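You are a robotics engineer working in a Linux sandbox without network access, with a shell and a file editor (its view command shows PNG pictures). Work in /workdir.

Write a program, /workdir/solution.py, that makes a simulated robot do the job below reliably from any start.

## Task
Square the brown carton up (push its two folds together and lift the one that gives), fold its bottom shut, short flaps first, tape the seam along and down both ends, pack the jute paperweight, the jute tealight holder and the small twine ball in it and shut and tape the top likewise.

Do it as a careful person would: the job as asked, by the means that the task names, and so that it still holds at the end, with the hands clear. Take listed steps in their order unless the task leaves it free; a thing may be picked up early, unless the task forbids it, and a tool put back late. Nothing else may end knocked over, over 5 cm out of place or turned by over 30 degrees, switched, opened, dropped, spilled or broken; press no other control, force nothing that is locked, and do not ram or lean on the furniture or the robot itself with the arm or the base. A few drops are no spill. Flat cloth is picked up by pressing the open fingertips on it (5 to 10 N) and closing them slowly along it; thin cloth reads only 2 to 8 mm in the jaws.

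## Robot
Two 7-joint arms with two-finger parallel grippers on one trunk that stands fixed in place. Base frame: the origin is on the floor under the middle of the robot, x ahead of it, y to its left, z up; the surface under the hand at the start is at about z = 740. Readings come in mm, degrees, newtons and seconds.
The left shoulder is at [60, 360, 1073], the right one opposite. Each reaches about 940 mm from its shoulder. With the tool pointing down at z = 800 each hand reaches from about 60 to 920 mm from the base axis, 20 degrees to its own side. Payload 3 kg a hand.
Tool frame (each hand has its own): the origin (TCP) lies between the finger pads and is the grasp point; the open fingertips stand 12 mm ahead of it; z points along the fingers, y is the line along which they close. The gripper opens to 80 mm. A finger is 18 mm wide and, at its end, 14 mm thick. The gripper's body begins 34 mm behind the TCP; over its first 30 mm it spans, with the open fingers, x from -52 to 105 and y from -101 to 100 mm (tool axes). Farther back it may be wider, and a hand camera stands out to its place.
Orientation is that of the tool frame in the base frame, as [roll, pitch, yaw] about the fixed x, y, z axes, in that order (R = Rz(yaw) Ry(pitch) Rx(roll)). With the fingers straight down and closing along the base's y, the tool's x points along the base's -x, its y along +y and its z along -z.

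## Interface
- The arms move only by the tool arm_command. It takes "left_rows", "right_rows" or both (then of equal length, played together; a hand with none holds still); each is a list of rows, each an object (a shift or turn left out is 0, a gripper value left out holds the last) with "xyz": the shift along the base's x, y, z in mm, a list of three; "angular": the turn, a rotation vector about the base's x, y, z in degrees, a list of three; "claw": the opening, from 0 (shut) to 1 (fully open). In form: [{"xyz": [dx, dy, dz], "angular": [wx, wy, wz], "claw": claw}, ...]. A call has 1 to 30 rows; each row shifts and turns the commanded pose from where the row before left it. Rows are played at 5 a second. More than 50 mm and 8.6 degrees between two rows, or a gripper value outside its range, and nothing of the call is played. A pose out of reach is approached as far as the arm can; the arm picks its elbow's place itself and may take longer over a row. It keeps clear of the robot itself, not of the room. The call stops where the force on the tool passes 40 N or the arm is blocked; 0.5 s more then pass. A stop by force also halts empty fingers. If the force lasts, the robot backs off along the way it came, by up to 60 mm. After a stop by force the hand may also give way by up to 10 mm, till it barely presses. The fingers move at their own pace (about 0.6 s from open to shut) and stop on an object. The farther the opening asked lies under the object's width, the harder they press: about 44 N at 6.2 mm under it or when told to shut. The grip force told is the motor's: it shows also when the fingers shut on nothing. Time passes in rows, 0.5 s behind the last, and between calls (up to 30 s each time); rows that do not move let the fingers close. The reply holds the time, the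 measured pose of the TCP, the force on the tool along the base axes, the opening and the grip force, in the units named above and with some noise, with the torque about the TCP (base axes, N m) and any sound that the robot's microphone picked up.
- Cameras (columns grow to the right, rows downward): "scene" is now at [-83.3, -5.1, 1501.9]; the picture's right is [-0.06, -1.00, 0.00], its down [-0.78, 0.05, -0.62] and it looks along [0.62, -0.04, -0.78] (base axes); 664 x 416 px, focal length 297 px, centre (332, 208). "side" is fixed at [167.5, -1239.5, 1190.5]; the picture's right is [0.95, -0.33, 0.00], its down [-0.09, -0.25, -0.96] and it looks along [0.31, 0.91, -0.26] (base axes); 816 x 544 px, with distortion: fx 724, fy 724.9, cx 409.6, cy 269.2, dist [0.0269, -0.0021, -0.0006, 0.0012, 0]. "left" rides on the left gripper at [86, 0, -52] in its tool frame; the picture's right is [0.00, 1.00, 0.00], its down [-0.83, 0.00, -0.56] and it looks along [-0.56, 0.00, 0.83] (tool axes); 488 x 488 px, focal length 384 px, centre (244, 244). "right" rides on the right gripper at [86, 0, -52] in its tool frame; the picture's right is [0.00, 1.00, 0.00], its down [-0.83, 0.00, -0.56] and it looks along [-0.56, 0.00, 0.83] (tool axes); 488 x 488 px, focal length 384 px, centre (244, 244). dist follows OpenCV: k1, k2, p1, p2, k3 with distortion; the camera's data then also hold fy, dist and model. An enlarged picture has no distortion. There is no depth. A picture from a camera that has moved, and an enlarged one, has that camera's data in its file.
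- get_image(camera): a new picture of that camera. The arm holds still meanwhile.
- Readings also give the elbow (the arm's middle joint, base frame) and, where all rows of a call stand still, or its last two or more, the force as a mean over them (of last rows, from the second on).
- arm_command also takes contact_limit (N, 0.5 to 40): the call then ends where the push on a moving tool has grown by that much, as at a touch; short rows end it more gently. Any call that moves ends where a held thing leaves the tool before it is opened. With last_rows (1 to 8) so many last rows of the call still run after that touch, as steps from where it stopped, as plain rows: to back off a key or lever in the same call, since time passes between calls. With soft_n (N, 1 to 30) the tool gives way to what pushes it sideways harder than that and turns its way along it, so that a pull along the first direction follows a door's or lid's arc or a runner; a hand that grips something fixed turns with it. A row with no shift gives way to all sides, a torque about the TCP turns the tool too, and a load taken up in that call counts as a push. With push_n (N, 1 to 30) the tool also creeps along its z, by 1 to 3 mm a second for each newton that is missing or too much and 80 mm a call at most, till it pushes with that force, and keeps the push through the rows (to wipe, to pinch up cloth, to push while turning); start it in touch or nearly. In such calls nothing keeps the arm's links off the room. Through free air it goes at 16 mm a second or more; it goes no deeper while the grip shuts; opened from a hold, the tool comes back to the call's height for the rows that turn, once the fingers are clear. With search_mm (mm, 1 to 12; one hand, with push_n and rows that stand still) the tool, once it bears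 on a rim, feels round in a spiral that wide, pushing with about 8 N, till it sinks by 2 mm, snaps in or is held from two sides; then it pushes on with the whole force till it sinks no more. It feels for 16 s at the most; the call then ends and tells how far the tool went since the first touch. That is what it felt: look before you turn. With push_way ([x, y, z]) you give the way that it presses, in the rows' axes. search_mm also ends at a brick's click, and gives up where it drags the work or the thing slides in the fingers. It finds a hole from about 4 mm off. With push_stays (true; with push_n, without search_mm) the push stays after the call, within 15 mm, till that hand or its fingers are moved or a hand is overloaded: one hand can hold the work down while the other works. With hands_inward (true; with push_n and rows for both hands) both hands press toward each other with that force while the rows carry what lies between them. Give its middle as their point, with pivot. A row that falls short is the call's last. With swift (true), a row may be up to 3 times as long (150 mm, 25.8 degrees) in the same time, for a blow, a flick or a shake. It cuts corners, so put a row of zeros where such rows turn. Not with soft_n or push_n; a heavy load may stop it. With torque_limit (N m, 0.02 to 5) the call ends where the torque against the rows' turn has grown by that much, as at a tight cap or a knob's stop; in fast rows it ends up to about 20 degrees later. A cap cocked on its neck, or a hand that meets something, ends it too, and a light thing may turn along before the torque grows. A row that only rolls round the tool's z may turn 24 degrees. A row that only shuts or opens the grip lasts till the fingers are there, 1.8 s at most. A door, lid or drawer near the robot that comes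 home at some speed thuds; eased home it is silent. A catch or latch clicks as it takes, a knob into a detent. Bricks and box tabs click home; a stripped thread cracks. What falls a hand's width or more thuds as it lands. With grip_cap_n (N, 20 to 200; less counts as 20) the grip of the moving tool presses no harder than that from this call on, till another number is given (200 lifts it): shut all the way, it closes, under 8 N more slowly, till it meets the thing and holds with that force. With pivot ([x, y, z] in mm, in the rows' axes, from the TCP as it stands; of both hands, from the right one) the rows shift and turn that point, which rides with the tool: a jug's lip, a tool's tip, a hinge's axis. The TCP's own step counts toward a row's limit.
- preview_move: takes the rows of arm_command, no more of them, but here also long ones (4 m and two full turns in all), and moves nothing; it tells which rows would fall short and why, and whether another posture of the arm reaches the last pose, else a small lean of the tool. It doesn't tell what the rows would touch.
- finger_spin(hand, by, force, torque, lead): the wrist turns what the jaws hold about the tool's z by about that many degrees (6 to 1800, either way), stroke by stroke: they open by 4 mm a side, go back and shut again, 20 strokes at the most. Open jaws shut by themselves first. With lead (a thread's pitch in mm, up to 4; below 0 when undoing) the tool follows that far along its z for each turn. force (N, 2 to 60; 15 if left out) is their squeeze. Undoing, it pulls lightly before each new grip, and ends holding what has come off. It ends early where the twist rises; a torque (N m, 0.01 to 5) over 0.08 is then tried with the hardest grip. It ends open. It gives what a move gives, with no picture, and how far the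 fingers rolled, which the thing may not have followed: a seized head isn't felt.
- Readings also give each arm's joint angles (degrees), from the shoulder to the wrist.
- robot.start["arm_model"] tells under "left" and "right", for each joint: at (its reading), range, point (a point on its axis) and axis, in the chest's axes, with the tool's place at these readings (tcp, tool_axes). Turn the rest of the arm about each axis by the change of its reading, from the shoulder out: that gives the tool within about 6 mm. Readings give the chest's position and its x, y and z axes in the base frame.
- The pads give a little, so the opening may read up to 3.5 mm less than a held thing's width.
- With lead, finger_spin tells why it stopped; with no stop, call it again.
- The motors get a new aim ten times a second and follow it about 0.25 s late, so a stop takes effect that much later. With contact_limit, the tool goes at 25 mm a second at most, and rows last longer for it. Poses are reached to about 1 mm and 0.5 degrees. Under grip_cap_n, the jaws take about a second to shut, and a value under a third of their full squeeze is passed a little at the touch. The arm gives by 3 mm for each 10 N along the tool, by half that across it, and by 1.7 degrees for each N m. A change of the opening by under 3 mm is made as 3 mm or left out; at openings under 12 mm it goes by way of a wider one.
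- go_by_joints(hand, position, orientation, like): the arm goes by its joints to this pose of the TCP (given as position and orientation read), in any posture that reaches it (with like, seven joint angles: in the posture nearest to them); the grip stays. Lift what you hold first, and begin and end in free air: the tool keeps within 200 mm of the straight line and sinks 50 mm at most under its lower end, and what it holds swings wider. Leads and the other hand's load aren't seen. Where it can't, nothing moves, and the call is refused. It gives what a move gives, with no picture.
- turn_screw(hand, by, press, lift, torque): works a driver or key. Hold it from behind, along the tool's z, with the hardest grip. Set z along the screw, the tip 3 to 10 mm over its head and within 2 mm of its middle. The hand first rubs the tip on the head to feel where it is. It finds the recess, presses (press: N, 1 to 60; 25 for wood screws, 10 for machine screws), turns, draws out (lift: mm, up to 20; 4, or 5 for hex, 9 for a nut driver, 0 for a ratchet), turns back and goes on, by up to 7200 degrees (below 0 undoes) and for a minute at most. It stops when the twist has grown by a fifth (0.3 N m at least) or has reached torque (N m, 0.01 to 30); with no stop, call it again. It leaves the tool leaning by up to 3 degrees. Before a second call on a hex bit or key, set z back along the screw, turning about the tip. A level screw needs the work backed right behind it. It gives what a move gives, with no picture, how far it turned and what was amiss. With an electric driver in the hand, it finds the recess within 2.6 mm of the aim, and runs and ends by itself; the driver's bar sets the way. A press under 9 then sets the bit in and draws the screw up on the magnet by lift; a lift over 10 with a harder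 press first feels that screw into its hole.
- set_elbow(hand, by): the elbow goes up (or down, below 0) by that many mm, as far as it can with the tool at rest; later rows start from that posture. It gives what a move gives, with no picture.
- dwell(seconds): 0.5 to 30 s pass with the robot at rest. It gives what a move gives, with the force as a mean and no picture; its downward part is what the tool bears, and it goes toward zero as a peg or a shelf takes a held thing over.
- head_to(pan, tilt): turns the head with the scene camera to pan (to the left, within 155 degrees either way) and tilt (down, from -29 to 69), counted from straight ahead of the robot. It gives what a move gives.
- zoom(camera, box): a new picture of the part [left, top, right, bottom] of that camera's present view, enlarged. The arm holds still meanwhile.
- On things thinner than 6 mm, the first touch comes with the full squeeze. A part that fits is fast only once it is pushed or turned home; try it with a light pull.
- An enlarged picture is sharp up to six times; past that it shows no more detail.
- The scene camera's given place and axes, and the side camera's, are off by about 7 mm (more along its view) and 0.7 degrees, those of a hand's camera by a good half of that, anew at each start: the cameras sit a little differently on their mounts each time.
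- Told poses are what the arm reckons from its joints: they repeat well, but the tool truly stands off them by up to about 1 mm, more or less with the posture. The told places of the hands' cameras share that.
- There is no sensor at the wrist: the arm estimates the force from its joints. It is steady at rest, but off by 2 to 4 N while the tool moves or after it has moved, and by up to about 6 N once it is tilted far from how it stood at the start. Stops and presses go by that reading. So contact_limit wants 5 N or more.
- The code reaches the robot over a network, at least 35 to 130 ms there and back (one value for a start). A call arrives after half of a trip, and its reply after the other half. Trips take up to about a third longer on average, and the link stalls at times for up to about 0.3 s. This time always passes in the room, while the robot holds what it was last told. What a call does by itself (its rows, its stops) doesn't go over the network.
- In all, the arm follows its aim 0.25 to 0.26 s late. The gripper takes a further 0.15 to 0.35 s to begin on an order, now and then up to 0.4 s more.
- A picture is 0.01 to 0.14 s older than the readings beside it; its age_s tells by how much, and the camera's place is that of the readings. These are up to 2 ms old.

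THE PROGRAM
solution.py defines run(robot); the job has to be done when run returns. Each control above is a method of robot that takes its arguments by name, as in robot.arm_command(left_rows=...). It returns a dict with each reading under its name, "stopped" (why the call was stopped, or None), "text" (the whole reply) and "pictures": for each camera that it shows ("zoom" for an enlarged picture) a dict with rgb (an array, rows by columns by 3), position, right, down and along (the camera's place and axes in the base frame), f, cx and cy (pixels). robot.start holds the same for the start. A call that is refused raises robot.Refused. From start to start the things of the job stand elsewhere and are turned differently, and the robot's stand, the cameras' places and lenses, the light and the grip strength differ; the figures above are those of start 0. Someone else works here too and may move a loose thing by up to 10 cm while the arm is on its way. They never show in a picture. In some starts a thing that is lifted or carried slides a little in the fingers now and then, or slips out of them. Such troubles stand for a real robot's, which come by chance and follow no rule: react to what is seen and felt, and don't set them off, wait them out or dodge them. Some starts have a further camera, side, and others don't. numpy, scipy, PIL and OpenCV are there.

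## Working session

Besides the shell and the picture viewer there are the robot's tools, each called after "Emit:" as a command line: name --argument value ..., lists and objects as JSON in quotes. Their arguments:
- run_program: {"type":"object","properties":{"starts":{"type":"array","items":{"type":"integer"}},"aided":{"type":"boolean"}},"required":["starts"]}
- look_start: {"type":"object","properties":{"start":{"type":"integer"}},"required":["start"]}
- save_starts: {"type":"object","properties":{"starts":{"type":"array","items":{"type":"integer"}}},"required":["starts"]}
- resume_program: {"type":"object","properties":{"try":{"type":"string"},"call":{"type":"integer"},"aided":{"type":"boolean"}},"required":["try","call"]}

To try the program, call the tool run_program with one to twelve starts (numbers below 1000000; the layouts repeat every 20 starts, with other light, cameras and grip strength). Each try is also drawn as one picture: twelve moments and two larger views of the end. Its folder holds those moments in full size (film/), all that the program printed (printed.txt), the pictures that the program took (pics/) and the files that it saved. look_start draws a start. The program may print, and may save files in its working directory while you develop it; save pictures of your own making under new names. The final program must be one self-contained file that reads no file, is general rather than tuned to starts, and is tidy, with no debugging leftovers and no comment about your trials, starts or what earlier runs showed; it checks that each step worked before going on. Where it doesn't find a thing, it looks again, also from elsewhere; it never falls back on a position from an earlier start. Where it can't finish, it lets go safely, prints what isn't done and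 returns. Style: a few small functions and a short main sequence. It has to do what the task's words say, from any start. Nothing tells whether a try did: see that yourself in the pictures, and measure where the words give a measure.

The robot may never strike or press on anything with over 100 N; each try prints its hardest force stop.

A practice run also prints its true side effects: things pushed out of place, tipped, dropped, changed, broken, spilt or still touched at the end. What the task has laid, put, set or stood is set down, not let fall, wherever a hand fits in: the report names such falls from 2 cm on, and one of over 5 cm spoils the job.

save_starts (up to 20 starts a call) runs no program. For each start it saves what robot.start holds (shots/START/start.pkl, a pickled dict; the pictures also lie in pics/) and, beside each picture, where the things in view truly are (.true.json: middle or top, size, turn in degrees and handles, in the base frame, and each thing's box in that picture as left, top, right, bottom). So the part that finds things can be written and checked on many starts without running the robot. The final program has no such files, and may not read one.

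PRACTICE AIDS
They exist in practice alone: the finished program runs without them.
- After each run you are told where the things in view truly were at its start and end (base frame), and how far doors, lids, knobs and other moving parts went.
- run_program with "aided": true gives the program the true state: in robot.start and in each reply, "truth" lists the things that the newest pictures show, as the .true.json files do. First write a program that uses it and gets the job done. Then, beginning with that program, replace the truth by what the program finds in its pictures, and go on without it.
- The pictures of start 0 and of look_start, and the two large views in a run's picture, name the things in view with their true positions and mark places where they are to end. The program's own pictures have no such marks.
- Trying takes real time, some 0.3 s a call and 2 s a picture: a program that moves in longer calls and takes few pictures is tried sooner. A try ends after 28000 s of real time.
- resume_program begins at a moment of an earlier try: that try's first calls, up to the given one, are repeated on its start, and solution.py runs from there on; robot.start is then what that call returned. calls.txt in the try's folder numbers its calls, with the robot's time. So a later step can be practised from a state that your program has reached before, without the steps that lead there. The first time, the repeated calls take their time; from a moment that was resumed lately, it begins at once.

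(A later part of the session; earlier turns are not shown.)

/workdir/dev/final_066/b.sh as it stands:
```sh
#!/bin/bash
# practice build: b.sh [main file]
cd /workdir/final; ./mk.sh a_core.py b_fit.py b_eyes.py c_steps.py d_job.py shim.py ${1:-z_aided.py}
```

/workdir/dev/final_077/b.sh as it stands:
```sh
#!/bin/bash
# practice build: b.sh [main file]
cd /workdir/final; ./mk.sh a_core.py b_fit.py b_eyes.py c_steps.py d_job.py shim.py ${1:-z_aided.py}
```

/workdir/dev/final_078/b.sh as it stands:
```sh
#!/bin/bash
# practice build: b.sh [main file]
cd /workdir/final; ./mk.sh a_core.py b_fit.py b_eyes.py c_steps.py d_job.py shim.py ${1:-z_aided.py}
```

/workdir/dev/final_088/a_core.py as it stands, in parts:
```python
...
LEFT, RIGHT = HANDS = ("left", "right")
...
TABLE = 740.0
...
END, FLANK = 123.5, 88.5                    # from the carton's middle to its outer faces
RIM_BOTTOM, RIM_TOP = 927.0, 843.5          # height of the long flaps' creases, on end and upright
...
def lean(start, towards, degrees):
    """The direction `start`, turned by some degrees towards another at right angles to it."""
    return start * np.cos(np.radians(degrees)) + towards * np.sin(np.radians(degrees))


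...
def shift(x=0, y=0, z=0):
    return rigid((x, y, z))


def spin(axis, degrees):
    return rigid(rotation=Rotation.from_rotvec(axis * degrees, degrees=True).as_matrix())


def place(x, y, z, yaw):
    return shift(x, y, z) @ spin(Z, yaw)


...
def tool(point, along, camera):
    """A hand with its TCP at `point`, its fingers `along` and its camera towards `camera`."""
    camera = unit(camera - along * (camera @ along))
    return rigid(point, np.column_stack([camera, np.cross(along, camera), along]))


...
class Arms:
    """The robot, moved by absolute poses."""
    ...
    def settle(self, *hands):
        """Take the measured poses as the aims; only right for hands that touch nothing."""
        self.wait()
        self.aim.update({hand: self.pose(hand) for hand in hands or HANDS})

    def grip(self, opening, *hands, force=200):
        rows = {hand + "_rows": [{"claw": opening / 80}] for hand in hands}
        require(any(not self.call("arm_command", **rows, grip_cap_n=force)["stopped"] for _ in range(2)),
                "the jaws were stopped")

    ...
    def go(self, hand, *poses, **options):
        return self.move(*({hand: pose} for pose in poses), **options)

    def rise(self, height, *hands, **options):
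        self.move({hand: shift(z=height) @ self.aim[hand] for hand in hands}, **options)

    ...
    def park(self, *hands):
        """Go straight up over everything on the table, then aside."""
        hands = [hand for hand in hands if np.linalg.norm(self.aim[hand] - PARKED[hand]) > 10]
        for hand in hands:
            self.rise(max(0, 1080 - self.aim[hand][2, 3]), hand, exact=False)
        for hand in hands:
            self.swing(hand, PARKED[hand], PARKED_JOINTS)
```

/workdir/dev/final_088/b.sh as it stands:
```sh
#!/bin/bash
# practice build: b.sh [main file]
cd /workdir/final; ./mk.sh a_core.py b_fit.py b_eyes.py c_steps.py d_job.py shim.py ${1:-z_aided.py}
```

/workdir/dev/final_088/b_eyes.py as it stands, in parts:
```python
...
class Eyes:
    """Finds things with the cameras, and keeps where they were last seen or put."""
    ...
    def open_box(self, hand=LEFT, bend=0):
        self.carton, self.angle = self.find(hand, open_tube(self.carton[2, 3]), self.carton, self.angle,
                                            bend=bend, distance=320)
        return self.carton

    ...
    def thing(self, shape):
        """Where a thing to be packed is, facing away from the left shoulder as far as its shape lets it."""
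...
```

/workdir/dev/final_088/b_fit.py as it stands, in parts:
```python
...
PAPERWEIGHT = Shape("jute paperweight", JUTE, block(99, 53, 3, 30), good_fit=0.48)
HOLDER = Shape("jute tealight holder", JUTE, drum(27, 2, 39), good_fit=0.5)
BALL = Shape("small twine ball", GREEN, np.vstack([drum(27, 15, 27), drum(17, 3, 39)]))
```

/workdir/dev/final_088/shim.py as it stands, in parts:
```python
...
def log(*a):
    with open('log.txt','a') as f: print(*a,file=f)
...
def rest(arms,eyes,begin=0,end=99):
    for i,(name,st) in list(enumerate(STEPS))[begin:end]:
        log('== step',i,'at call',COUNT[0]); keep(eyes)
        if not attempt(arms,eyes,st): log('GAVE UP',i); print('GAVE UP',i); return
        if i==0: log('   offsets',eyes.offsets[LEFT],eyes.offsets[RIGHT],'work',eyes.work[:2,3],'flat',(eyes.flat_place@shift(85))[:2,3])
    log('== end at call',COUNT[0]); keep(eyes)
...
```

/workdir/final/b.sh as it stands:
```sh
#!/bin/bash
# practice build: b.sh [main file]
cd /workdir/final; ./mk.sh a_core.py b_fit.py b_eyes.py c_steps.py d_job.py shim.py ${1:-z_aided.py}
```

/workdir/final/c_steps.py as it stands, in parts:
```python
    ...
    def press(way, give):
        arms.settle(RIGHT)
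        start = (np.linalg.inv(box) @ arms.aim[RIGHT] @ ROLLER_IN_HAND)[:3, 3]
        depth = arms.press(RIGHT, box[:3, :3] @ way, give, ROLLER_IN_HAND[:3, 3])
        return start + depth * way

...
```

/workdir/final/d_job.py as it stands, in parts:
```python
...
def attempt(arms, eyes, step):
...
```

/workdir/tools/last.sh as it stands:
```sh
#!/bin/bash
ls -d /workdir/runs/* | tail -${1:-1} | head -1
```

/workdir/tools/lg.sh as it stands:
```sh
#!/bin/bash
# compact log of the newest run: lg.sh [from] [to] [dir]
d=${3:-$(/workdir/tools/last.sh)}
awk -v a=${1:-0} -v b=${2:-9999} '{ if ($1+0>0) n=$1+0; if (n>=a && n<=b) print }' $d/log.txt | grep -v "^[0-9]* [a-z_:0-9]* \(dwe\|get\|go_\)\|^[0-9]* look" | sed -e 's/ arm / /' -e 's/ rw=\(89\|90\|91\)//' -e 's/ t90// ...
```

Emit:
resume_program --try "088_start96" --call 445 --aided true

```text
start 96: the program ran to its end; ended at 1170 s after 239 calls; force stops 2, the hardest at 62 N; side effects: order holder on the floor; order ball on the floor; order holder was dropped, not set down; order ball was dropped, not set down; jute tealight holder was let fall 105 cm into its place; small twine ball was let fall 101 cm into its place; picture: runs/089_start96/film.png
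truly, at the start (base frame, mm): jute paperweight middle [619.0, 150.0, 765.0], turned 123.0 degrees; brown carton inside top [363.0, -162.0, 828.0], turned -78.0 degrees; jute tealight holder middle [703.0, 204.0, 769.0], turned 123.0 degrees; small twine ball middle [535.0, 96.0, 770.0], turned 123.0 degrees; project board middle [619.0, 150.0, 744.0], turned 123.0 degrees; brown carton back wall middle [442.0, -320.0, 752.0], turned to 178.0 degrees (shut 90.0, open 0.0); brown carton back top flap middle [533.0, -301.0, 752.0], turned to 0.0 degrees (shut 90.0, open 0.0); brown carton right wall middle [449.0, -354.0, 745.0], turned to 2.0 degrees (shut 90.0, open 0.0); brown carton back bottom flap middle [350.0, -339.0, 752.0], turned to 0.0 degrees (shut 90.0, open 0.0); brown carton right top flap middle [537.0, -336.0, 745.0], turned to -0.0 degrees (shut 90.0, open 0.0); brown carton right bottom flap middle [361.0, -372.0, 745.0], turned to -0.0 degrees (shut 90.0, open 0.0); brown carton left wall middle [400.0, -119.0, 749.0], turned to 2.0 degrees (shut 90.0, open 0.0); brown carton front top flap middle [499.0, -134.0, 742.0], turned to 0.0 degrees (shut 90.0, open 0.0); brown carton front bottom flap middle [315.0, -172.0, 742.0], turned to 0.0 degrees (shut 90.0, open 0.0); brown carton left top flap middle [488.0, -101.0, 749.0], turned to 0.0 degrees (shut 90.0, open 0.0); brown carton left bottom flap middle [312.0, -137.0, 749.0], turned to 0.0 degrees (shut 90.0, open 0.0)
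truly, at the end (base frame, mm): jute paperweight middle [406.0, -85.0, 767.0], turned -179.0 degrees; brown carton inside top [440.0, -130.0, 828.0], turned -115.0 degrees; jute tealight holder middle [359.0, 503.0, 20.0], turned 131.0 degrees; small twine ball middle [358.0, 501.0, 55.0], turned 147.0 degrees; red tape gun middle [454.0, -587.0, 769.0], turned -7.0 degrees; brown carton right top flap middle [474.0, -372.0, 745.0], turned to -0.0 degrees (shut 90.0, open 0.0); lining kit tray middle [610.0, 658.0, 758.0], turned -90.0 degrees; brown carton right wall middle [393.0, -334.0, 745.0], turned to 2.0 degrees (shut 90.0, open 0.0); brown carton back top flap middle [493.0, -342.0, 752.0], turned to 0.0 degrees (shut 90.0, open 0.0); brown carton back wall middle [408.0, -302.0, 752.0], turned to 178.0 degrees (shut 90.0, open 0.0)
truly, parts that move: brown carton back wall turns from 90 (shut) to 0 (open) degrees: 178 at the start, 50 to 178 on the way, 178 at the end; brown carton back top flap turns from 90 (shut) to 0 (open) degrees: 0 at the start, 0 to 0 on the way, 0 at the end; brown carton right wall turns from 90 (shut) to 0 (open) degrees: 2 at the start, 2 to 130 on the way, 2 at the end; brown carton back bottom flap turns from 90 (shut) to 0 (open) degrees: 0 at the start, 0 to 1.7 on the way, 0.4 at the end; brown carton right top flap turns from 90 (shut) to 0 (open) degrees: -0 at the start, -0 to -0 on the way, -0 at the end; brown carton right bottom flap turns from 90 (shut) to 0 (open) degrees: -0 at the start, -0.2 to -0 on the way, -0.1 at the end; brown carton left wall turns from 90 (shut) to 0 (open) degrees: 2 at the start, 2 to 130 on the way, 2 at the end; brown carton front top flap turns from 90 (shut) to 0 (open) degrees: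 0 at the start, 0 to 0.1 on the way, 0.1 at the end
Trouble: the small twine ball could not be made out.
Trouble: the small twine ball could not be made out.
Trouble: the small twine ball could not be made out.
Trouble: the small twine ball could not be made out.
Trouble: the small twine ball could not be made out.
GAVE UP 12
```

View /workdir/runs/089_start96/film.png

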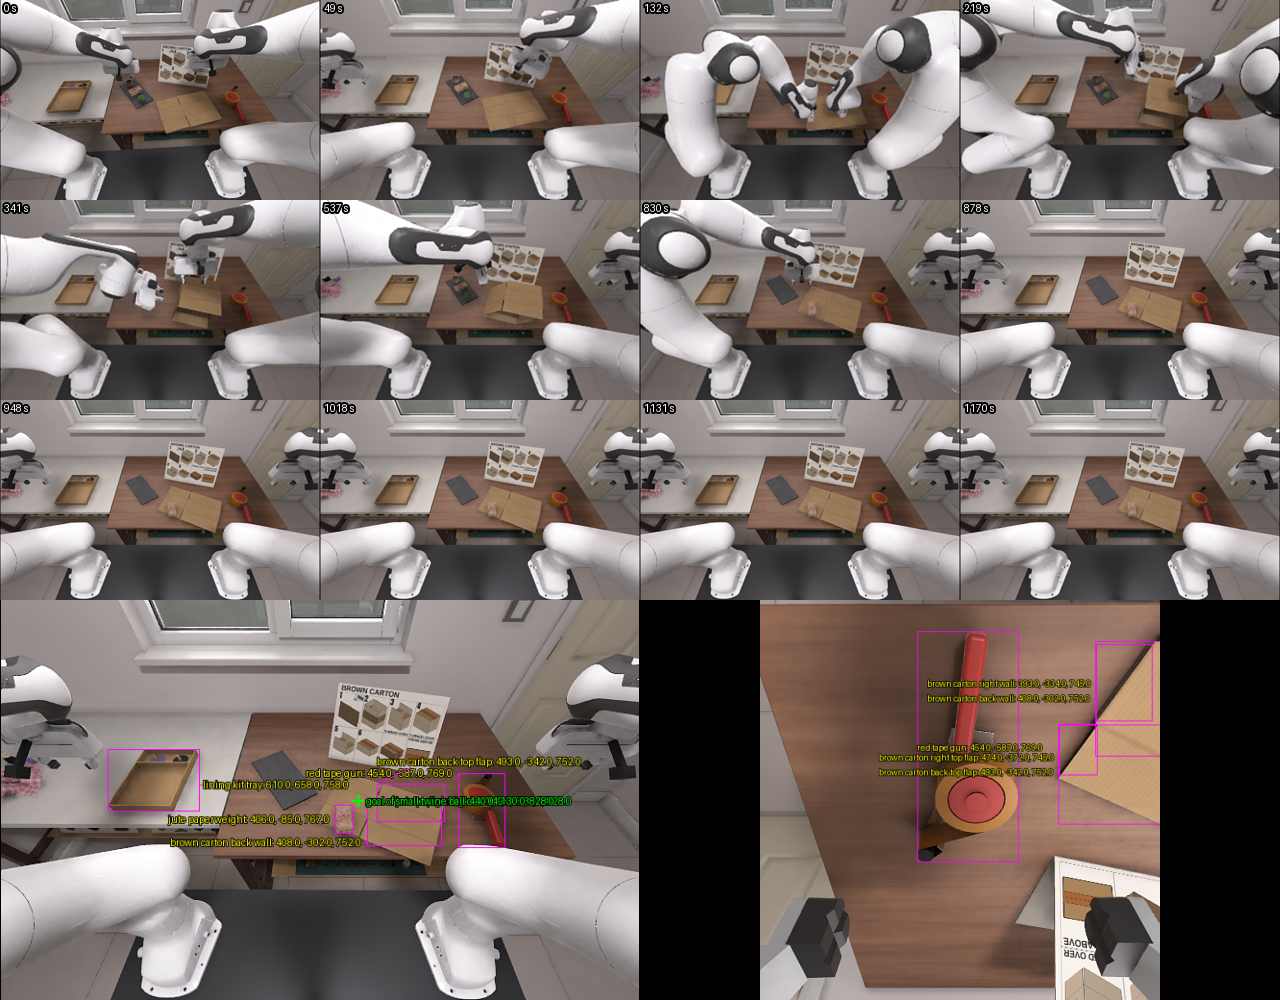

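```bash
cd /workdir; ls runs | tail -3; head -12 runs/089_start96/log.txt | cut -c1-200; wc -l runs/089_start96/calls.txt; diff <(head -445 runs/089_start96/calls.txt) <(head -445 runs/088_start96/calls.txt) | head -12; diff -rq final dev/final_088
```

```text
088_start98
088_start99
089_start96
1 resumed:1184 dwe L[350 600 1079] F[0 0 0] w44.3 R[349 -600 1080] F[0 0 1] w79.9 | pap[406 -85 767]
== step 12 at call 1
2 look:400 arm L[378 -175 1160] F[0 0 -1] w79.9 | pap[406 -85 767] HEARD thud
3 look:401 dwe L[378 -174 1160] F[0 0 0] w79.9 R[350 -599 1080] F[0 0 1] w79.9 | pap[406 -85 767]
4 view:384 get | pap[406 -85 767]
   fit open carton 0.47 [ 392. -214.  848. -115.   90.] err 
5 look:400 arm L[386 -215 1160] F[0 1 0] w79.9 | pap[406 -85 767]
6 look:401 dwe L[386 -215 1160] F[0 0 -1] w79.9 R[350 -600 1080] F[0 0 1] w79.9 | pap[406 -85 767]
7 view:384 get | pap[406 -85 767]
   fit open carton 0.50 [ 395. -229.  846. -115.   90.] err 
8 look:400 arm L[460 -13 976] F[0 -1 -1] w79.9 | pap[406 -85 767]
9 look:401 dwe L[460 -13 976] F[0 0 -1] w79.9 R[350 -599 1080] F[1 0 1] w79.9 | pap[406 -85 767]
684 runs/089_start96/calls.txt
140,183c140,183
< 140 240.9 s arm_command
< 141 242.0 s dwell
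< 142 242.0 s get_image
< 143 243.8 s arm_command
< 144 246.6 s go_by_joints
< 145 247.4 s arm_command
< 146 250.9 s arm_command
< 147 253.5 s arm_command
< 148 254.7 s arm_command
< 149 258.9 s arm_command
< 150 259.9 s dwell
Files final/c_steps.py and dev/final_088/c_steps.py differ
Files final/d_job.py and dev/final_088/d_job.py differ
Files final/z_res.py and dev/final_088/z_res.py differ
```

```bash
cd /workdir; tools/lg.sh 100 150 runs/088_start96 | cut -c1-170 | grep -v "fit\|slant" | tail -32; for d in runs/088_*; do echo $d $(grep -c STOP $d/log.txt) $(grep STOP $d/log.txt | awk '{print $1}' | tr '\n' ' ') $(grep "== step 8" $d/log.txt) $(grep offsets $d/log.txt | sed 's/.*work//'); done
```

```text
107 squeeze:597 L[386 -21 754] F[-2 25 8] w64.1 R[407 -446 766] F[2 -26 1] w64.1 | rw=6 C[396 -148 742] y-87 t0
108 squeeze:597 L[387 -21 754] F[-3 31 9] w64.1 R[406 -445 770] F[1 -30 2] w64.1 | rw=7 C[396 -148 742] y-87 t0
109 squeeze:597 L[387 -21 754] F[-2 30 9] w64.1 R[407 -445 773] F[1 -27 2] w64.1 | rw=8 C[396 -148 742] y-87 t0
110 squeeze:597 L[386 -24 754] F[-1 18 4] w64.1 R[406 -442 803] F[3 -16 3] w64.1 | rw=18 C[396 -152 742] y-87 t0
111 follow_folds:613 L[386 -28 753] F[-2 20 1] w64.1 R[407 -447 808] F[1 -19 5] w64.1 | rw=20 C[396 -157 742] y-87 t0
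112 follow_folds:613 L[387 -38 761] F[0 19 -1] w64.1 R[407 -447 830] F[1 -17 6] w64.1 | rw=31 C[397 -167 746] y-87 t2
113 follow_folds:613 L[387 -59 781] F[-3 19 0] w64.1 R[407 -450 855] F[1 -13 8] w64.1 | rw=48 C[398 -189 757] y-87 t7
114 follow_folds:613 L[389 -93 814] F[-1 2 -2] w64.1 R[406 -456 865] F[2 -2 1] w64.1 | rw=65 C[399 -221 774] y-88 t15
115 follow_folds:613 L[390 -109 833] F[-1 2 -1] w64.1 R[405 -443 884] F[1 -2 1] w64.1 | rw=80 C[399 -235 785] y-88 t20
116 follow_folds:613 L[390 -127 853] F[-2 2 -2] w64.1 R[405 -428 899] F[1 -2 0] w64.1 | rw=95 C[400 -250 796] y-87 t24
117 follow_folds:613 L[391 -136 870] F[-2 3 -3] w64.1 R[403 -399 909] F[1 -2 0] w64.1 | rw=111 C[400 -253 803] y-87 t31
118 follow_folds:613 L[392 -147 886] F[-2 3 -1] w64.1 R[401 -364 915] F[0 -4 0] w64.1 | rw=129 C[401 -259 812] y-87 t36
119 square_up:637 L[446 -154 886] F[-1 1 -2] w64.1 R[386 -364 915] F[0 0 1] w64.1 | rw=130 C[420 -268 812] y-105 t36
121 follow_folds:613 L[451 -136 854] F[-1 1 -1] w64.1 R[386 -365 908] F[0 -2 1] w64.1 | rw=124 C[420 -268 796] y-105 t27
122 follow_folds:613 L[453 -127 831] F[-1 2 -1] w64.1 R[385 -368 905] F[0 -2 1] w64.1 | rw=119 C[419 -269 783] y-105 t20
123 follow_folds:613 L[456 -120 808] F[-2 2 0] w64.1 R[384 -370 903] F[1 -1 1] w64.1 | rw=113 C[419 -270 770] y-105 t13
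124 follow_folds:613 L[456 -116 784] F[-1 0 -2] w64.1 R[383 -374 903] F[0 -1 1] w64.1 | rw=107 C[419 -272 756] y-105 t7
125 follow_folds:613 L[457 -115 764] F[-1 1 -1] w64.1 R[382 -380 903] F[1 -1 0] w64.1 | rw=99 C[418 -277 742] y-105 t0
126 follow_folds:613 L[458 -114 759] F[-1 0 -1] w64.1 R[378 -392 900] F[1 1 0] w64.1 | rw=94 C[418 -277 742] y-105 t0
127 follow_folds:613 L[458 -114 759] F[-1 0 0] w64.1 R[370 -419 891] F[1 0 2] w64.1 | rw=85 C[418 -277 742] y-105 t0
128 square_up:640 L[456 -94 808] F[0 0 -2] w64.1 
129 square_up:641 L[456 -94 1081] F[-1 0 -2] w64.1 | rw=84 C[418 -277 742] y-105 t0
131 square_up:641 L[350 601 1080] F[0 0 -1] w64.1 
132 square_up:642 R[403 -301 900] F[0 -2 0] w64.1 | rw=98 C[440 -194 742] y-105 t0
133 square_up:643 R[404 -331 940] F[1 1 -1] w64.1 | rw=85 C[440 -194 742] y-105 t0
== step 2 at call 139
143 stand_up:654 L[380 -107 1188] F[-1 1 -1] w40.0 | rw=82 C[440 -194 742] y-105 t0
145 stand_up:655 L[298 -42 1054] F[-1 2 0] w40.0 
146 stand_up:656 L[299 -43 853] F[-2 2 0] w40.0 
147 stand_up:657 L[344 -52 836] F[-3 2 0] w40.0 
148 stand_up:658 L[344 -52 836] F[-3 2 0] w2.7 | rw=82 C[440 -192 742] y-105 t0
149 stand_up:660 L[397 -49 1019] F[0 1 -3] w2.7 | rw=78 C[313 -156 881] y-86 t89
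runs/088_start101 1 91 == step 8 at call 328 [ 385. -170.] flat [ 390. -165.]
runs/088_start102 1 300 == step 8 at call 344 [ 385. -156.5] flat [ 375. -115.9]
runs/088_start111 0 == step 8 at call 329 [ 385. -170.] flat [ 410. -184.1]
runs/088_start115 1 498 == step 8 at call 325 [ 385. -179.] flat [ 390. -217.8]
runs/088_start86 1 507 == step 8 at call 345 [ 385. -269.1] flat [ 375. -282.4]
runs/088_start87 1 361 == step 8 at call 325 [ 385. -170.] flat [ 440. -216.5]
runs/088_start92 1 91 == step 8 at call 325 [ 385. -170.] flat [ 390. -215.8]
runs/088_start93 0 == step 8 at call 353 [ 453.7 -202.2] flat [ 458.7 -264.4]
runs/088_start96 4 383 433 461 481 == step 8 at call 345 [ 385. -170.] flat [ 390. -235.2]
runs/088_start97 0 == step 8 at call 332 [ 451.9 -201.1] flat [ 456.9 -283.1]
runs/088_start98 0 == step 8 at call 347 [ 385. -220.4] flat [ 375. -231.]
runs/088_start99 0 == step 8 at call 353 [ 405.8 -173.5] flat [ 455. -160.5]
```

```bash
cd /workdir && cat > final/z_exp.py <<'E'


def plant(arms,eyes,thing,gap,v,parallel):
    box,spot=eyes.open_box(),eyes.thing(thing)
    t=tool(28*Z,lean(-Z,X,0 if parallel else 30),-X); grip=spot@t
    arms.go(LEFT,shift(z=130)@grip,grip,jaws=80); arms.grip(0,LEFT,force=25)
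    goal=box@shift(-END-(125 if parallel else gap),v,TABLE-RIM_TOP)@spin(Z,90*parallel)
    eyes.things[thing]=place(*goal[:2,3],TABLE+5,0)
    arms.go(LEFT,shift(z=210)@grip,shift(z=210)@goal@t,shift(z=16)@goal@t); arms.settle(LEFT); arms.press(LEFT,-Z,2)
    arms.grip(75,LEFT); arms.rise(200,LEFT)
    if parallel:
        def p(g,h): return box@shift(-END-g,v,TABLE-RIM_TOP)@tool(h*Z,lean(-Z,X,20),-X)
        arms.go(LEFT,p(185,220),jaws=30); arms.go(LEFT,p(185,30)); arms.go(LEFT,p(gap+40,30),step=10); arms.go(LEFT,p(gap+70,30),p(gap+70,220))
        eyes.things[thing]=place(*(box@shift(-END-gap,v))[:2,3],TABLE+5,0)
    arms.park(LEFT)


def run(robot):
    arms=Arms(robot); eyes=Eyes(arms)
    rs=np.random.default_rng(int(np.sum(robot.start['pictures']['scene']['rgb'],dtype=np.int64)))
    rest(arms,eyes,0,8)
    for thing,i,j in((PAPERWEIGHT,8,10),(HOLDER,10,12),(BALL,12,13)):
        parallel=thing is PAPERWEIGHT and rs.random()<0.67
        gap=rs.choice([29,29,45,70])+24*(thing is PAPERWEIGHT and not parallel); v=rs.uniform(-50,60)
        log('PLANT',thing.name,gap,round(v),parallel)
        attempt(arms,eyes,partial(plant,thing=thing,gap=gap,v=v,parallel=parallel))
        rest(arms,eyes,i,j)
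E
final/b.sh z_exp.py; cat tools/sum.sh
```

```text
#!/bin/bash
# summary of runs: sum.sh 056
for d in $(ls -d /workdir/runs/$1* | sort -V); do echo "-- $(basename $d): $(grep -c '== step' $d/log.txt) steps, $(grep -c '== end' $d/log.txt) end; $(grep offsets $d/log.txt | sed 's/.*work/work/')"; 
awk '/^== step/{s=$3} $1+0>0{c=$1} /TROUBLE|GAVE/{print "   s" s " c" c " " substr($0,1,110)} /thud/{print "   s" s " " substr($0,1,60) " thud"} /HEARD/&&(s==5||s==14){x=substr($0,index($0,"HEARD")+6); gsub(/rip/,"r",x); gsub(/snap/,"S",x); gsub(/[, ]/,"",x); p=p" "substr(x,1,6)} /pressed/&&(s==5||s==14){p=p" <"$2">"; g=$4} /   tape/{sub(/ *tape *\[/,""); sub(/\]/,""); m=999; for(i=1;i<=NF;i++) if($i+0<m) m=$i+0; t=t" min" m (m<35?"["$0"]":"")} END{print "   g" g p; if (t) print "   " t}' $d/log.txt; done
grep -H REFUSED /workdir/runs/$1*/log.txt | sed 's/.*runs.//; s/.log.txt//' | cut -c1-110
```

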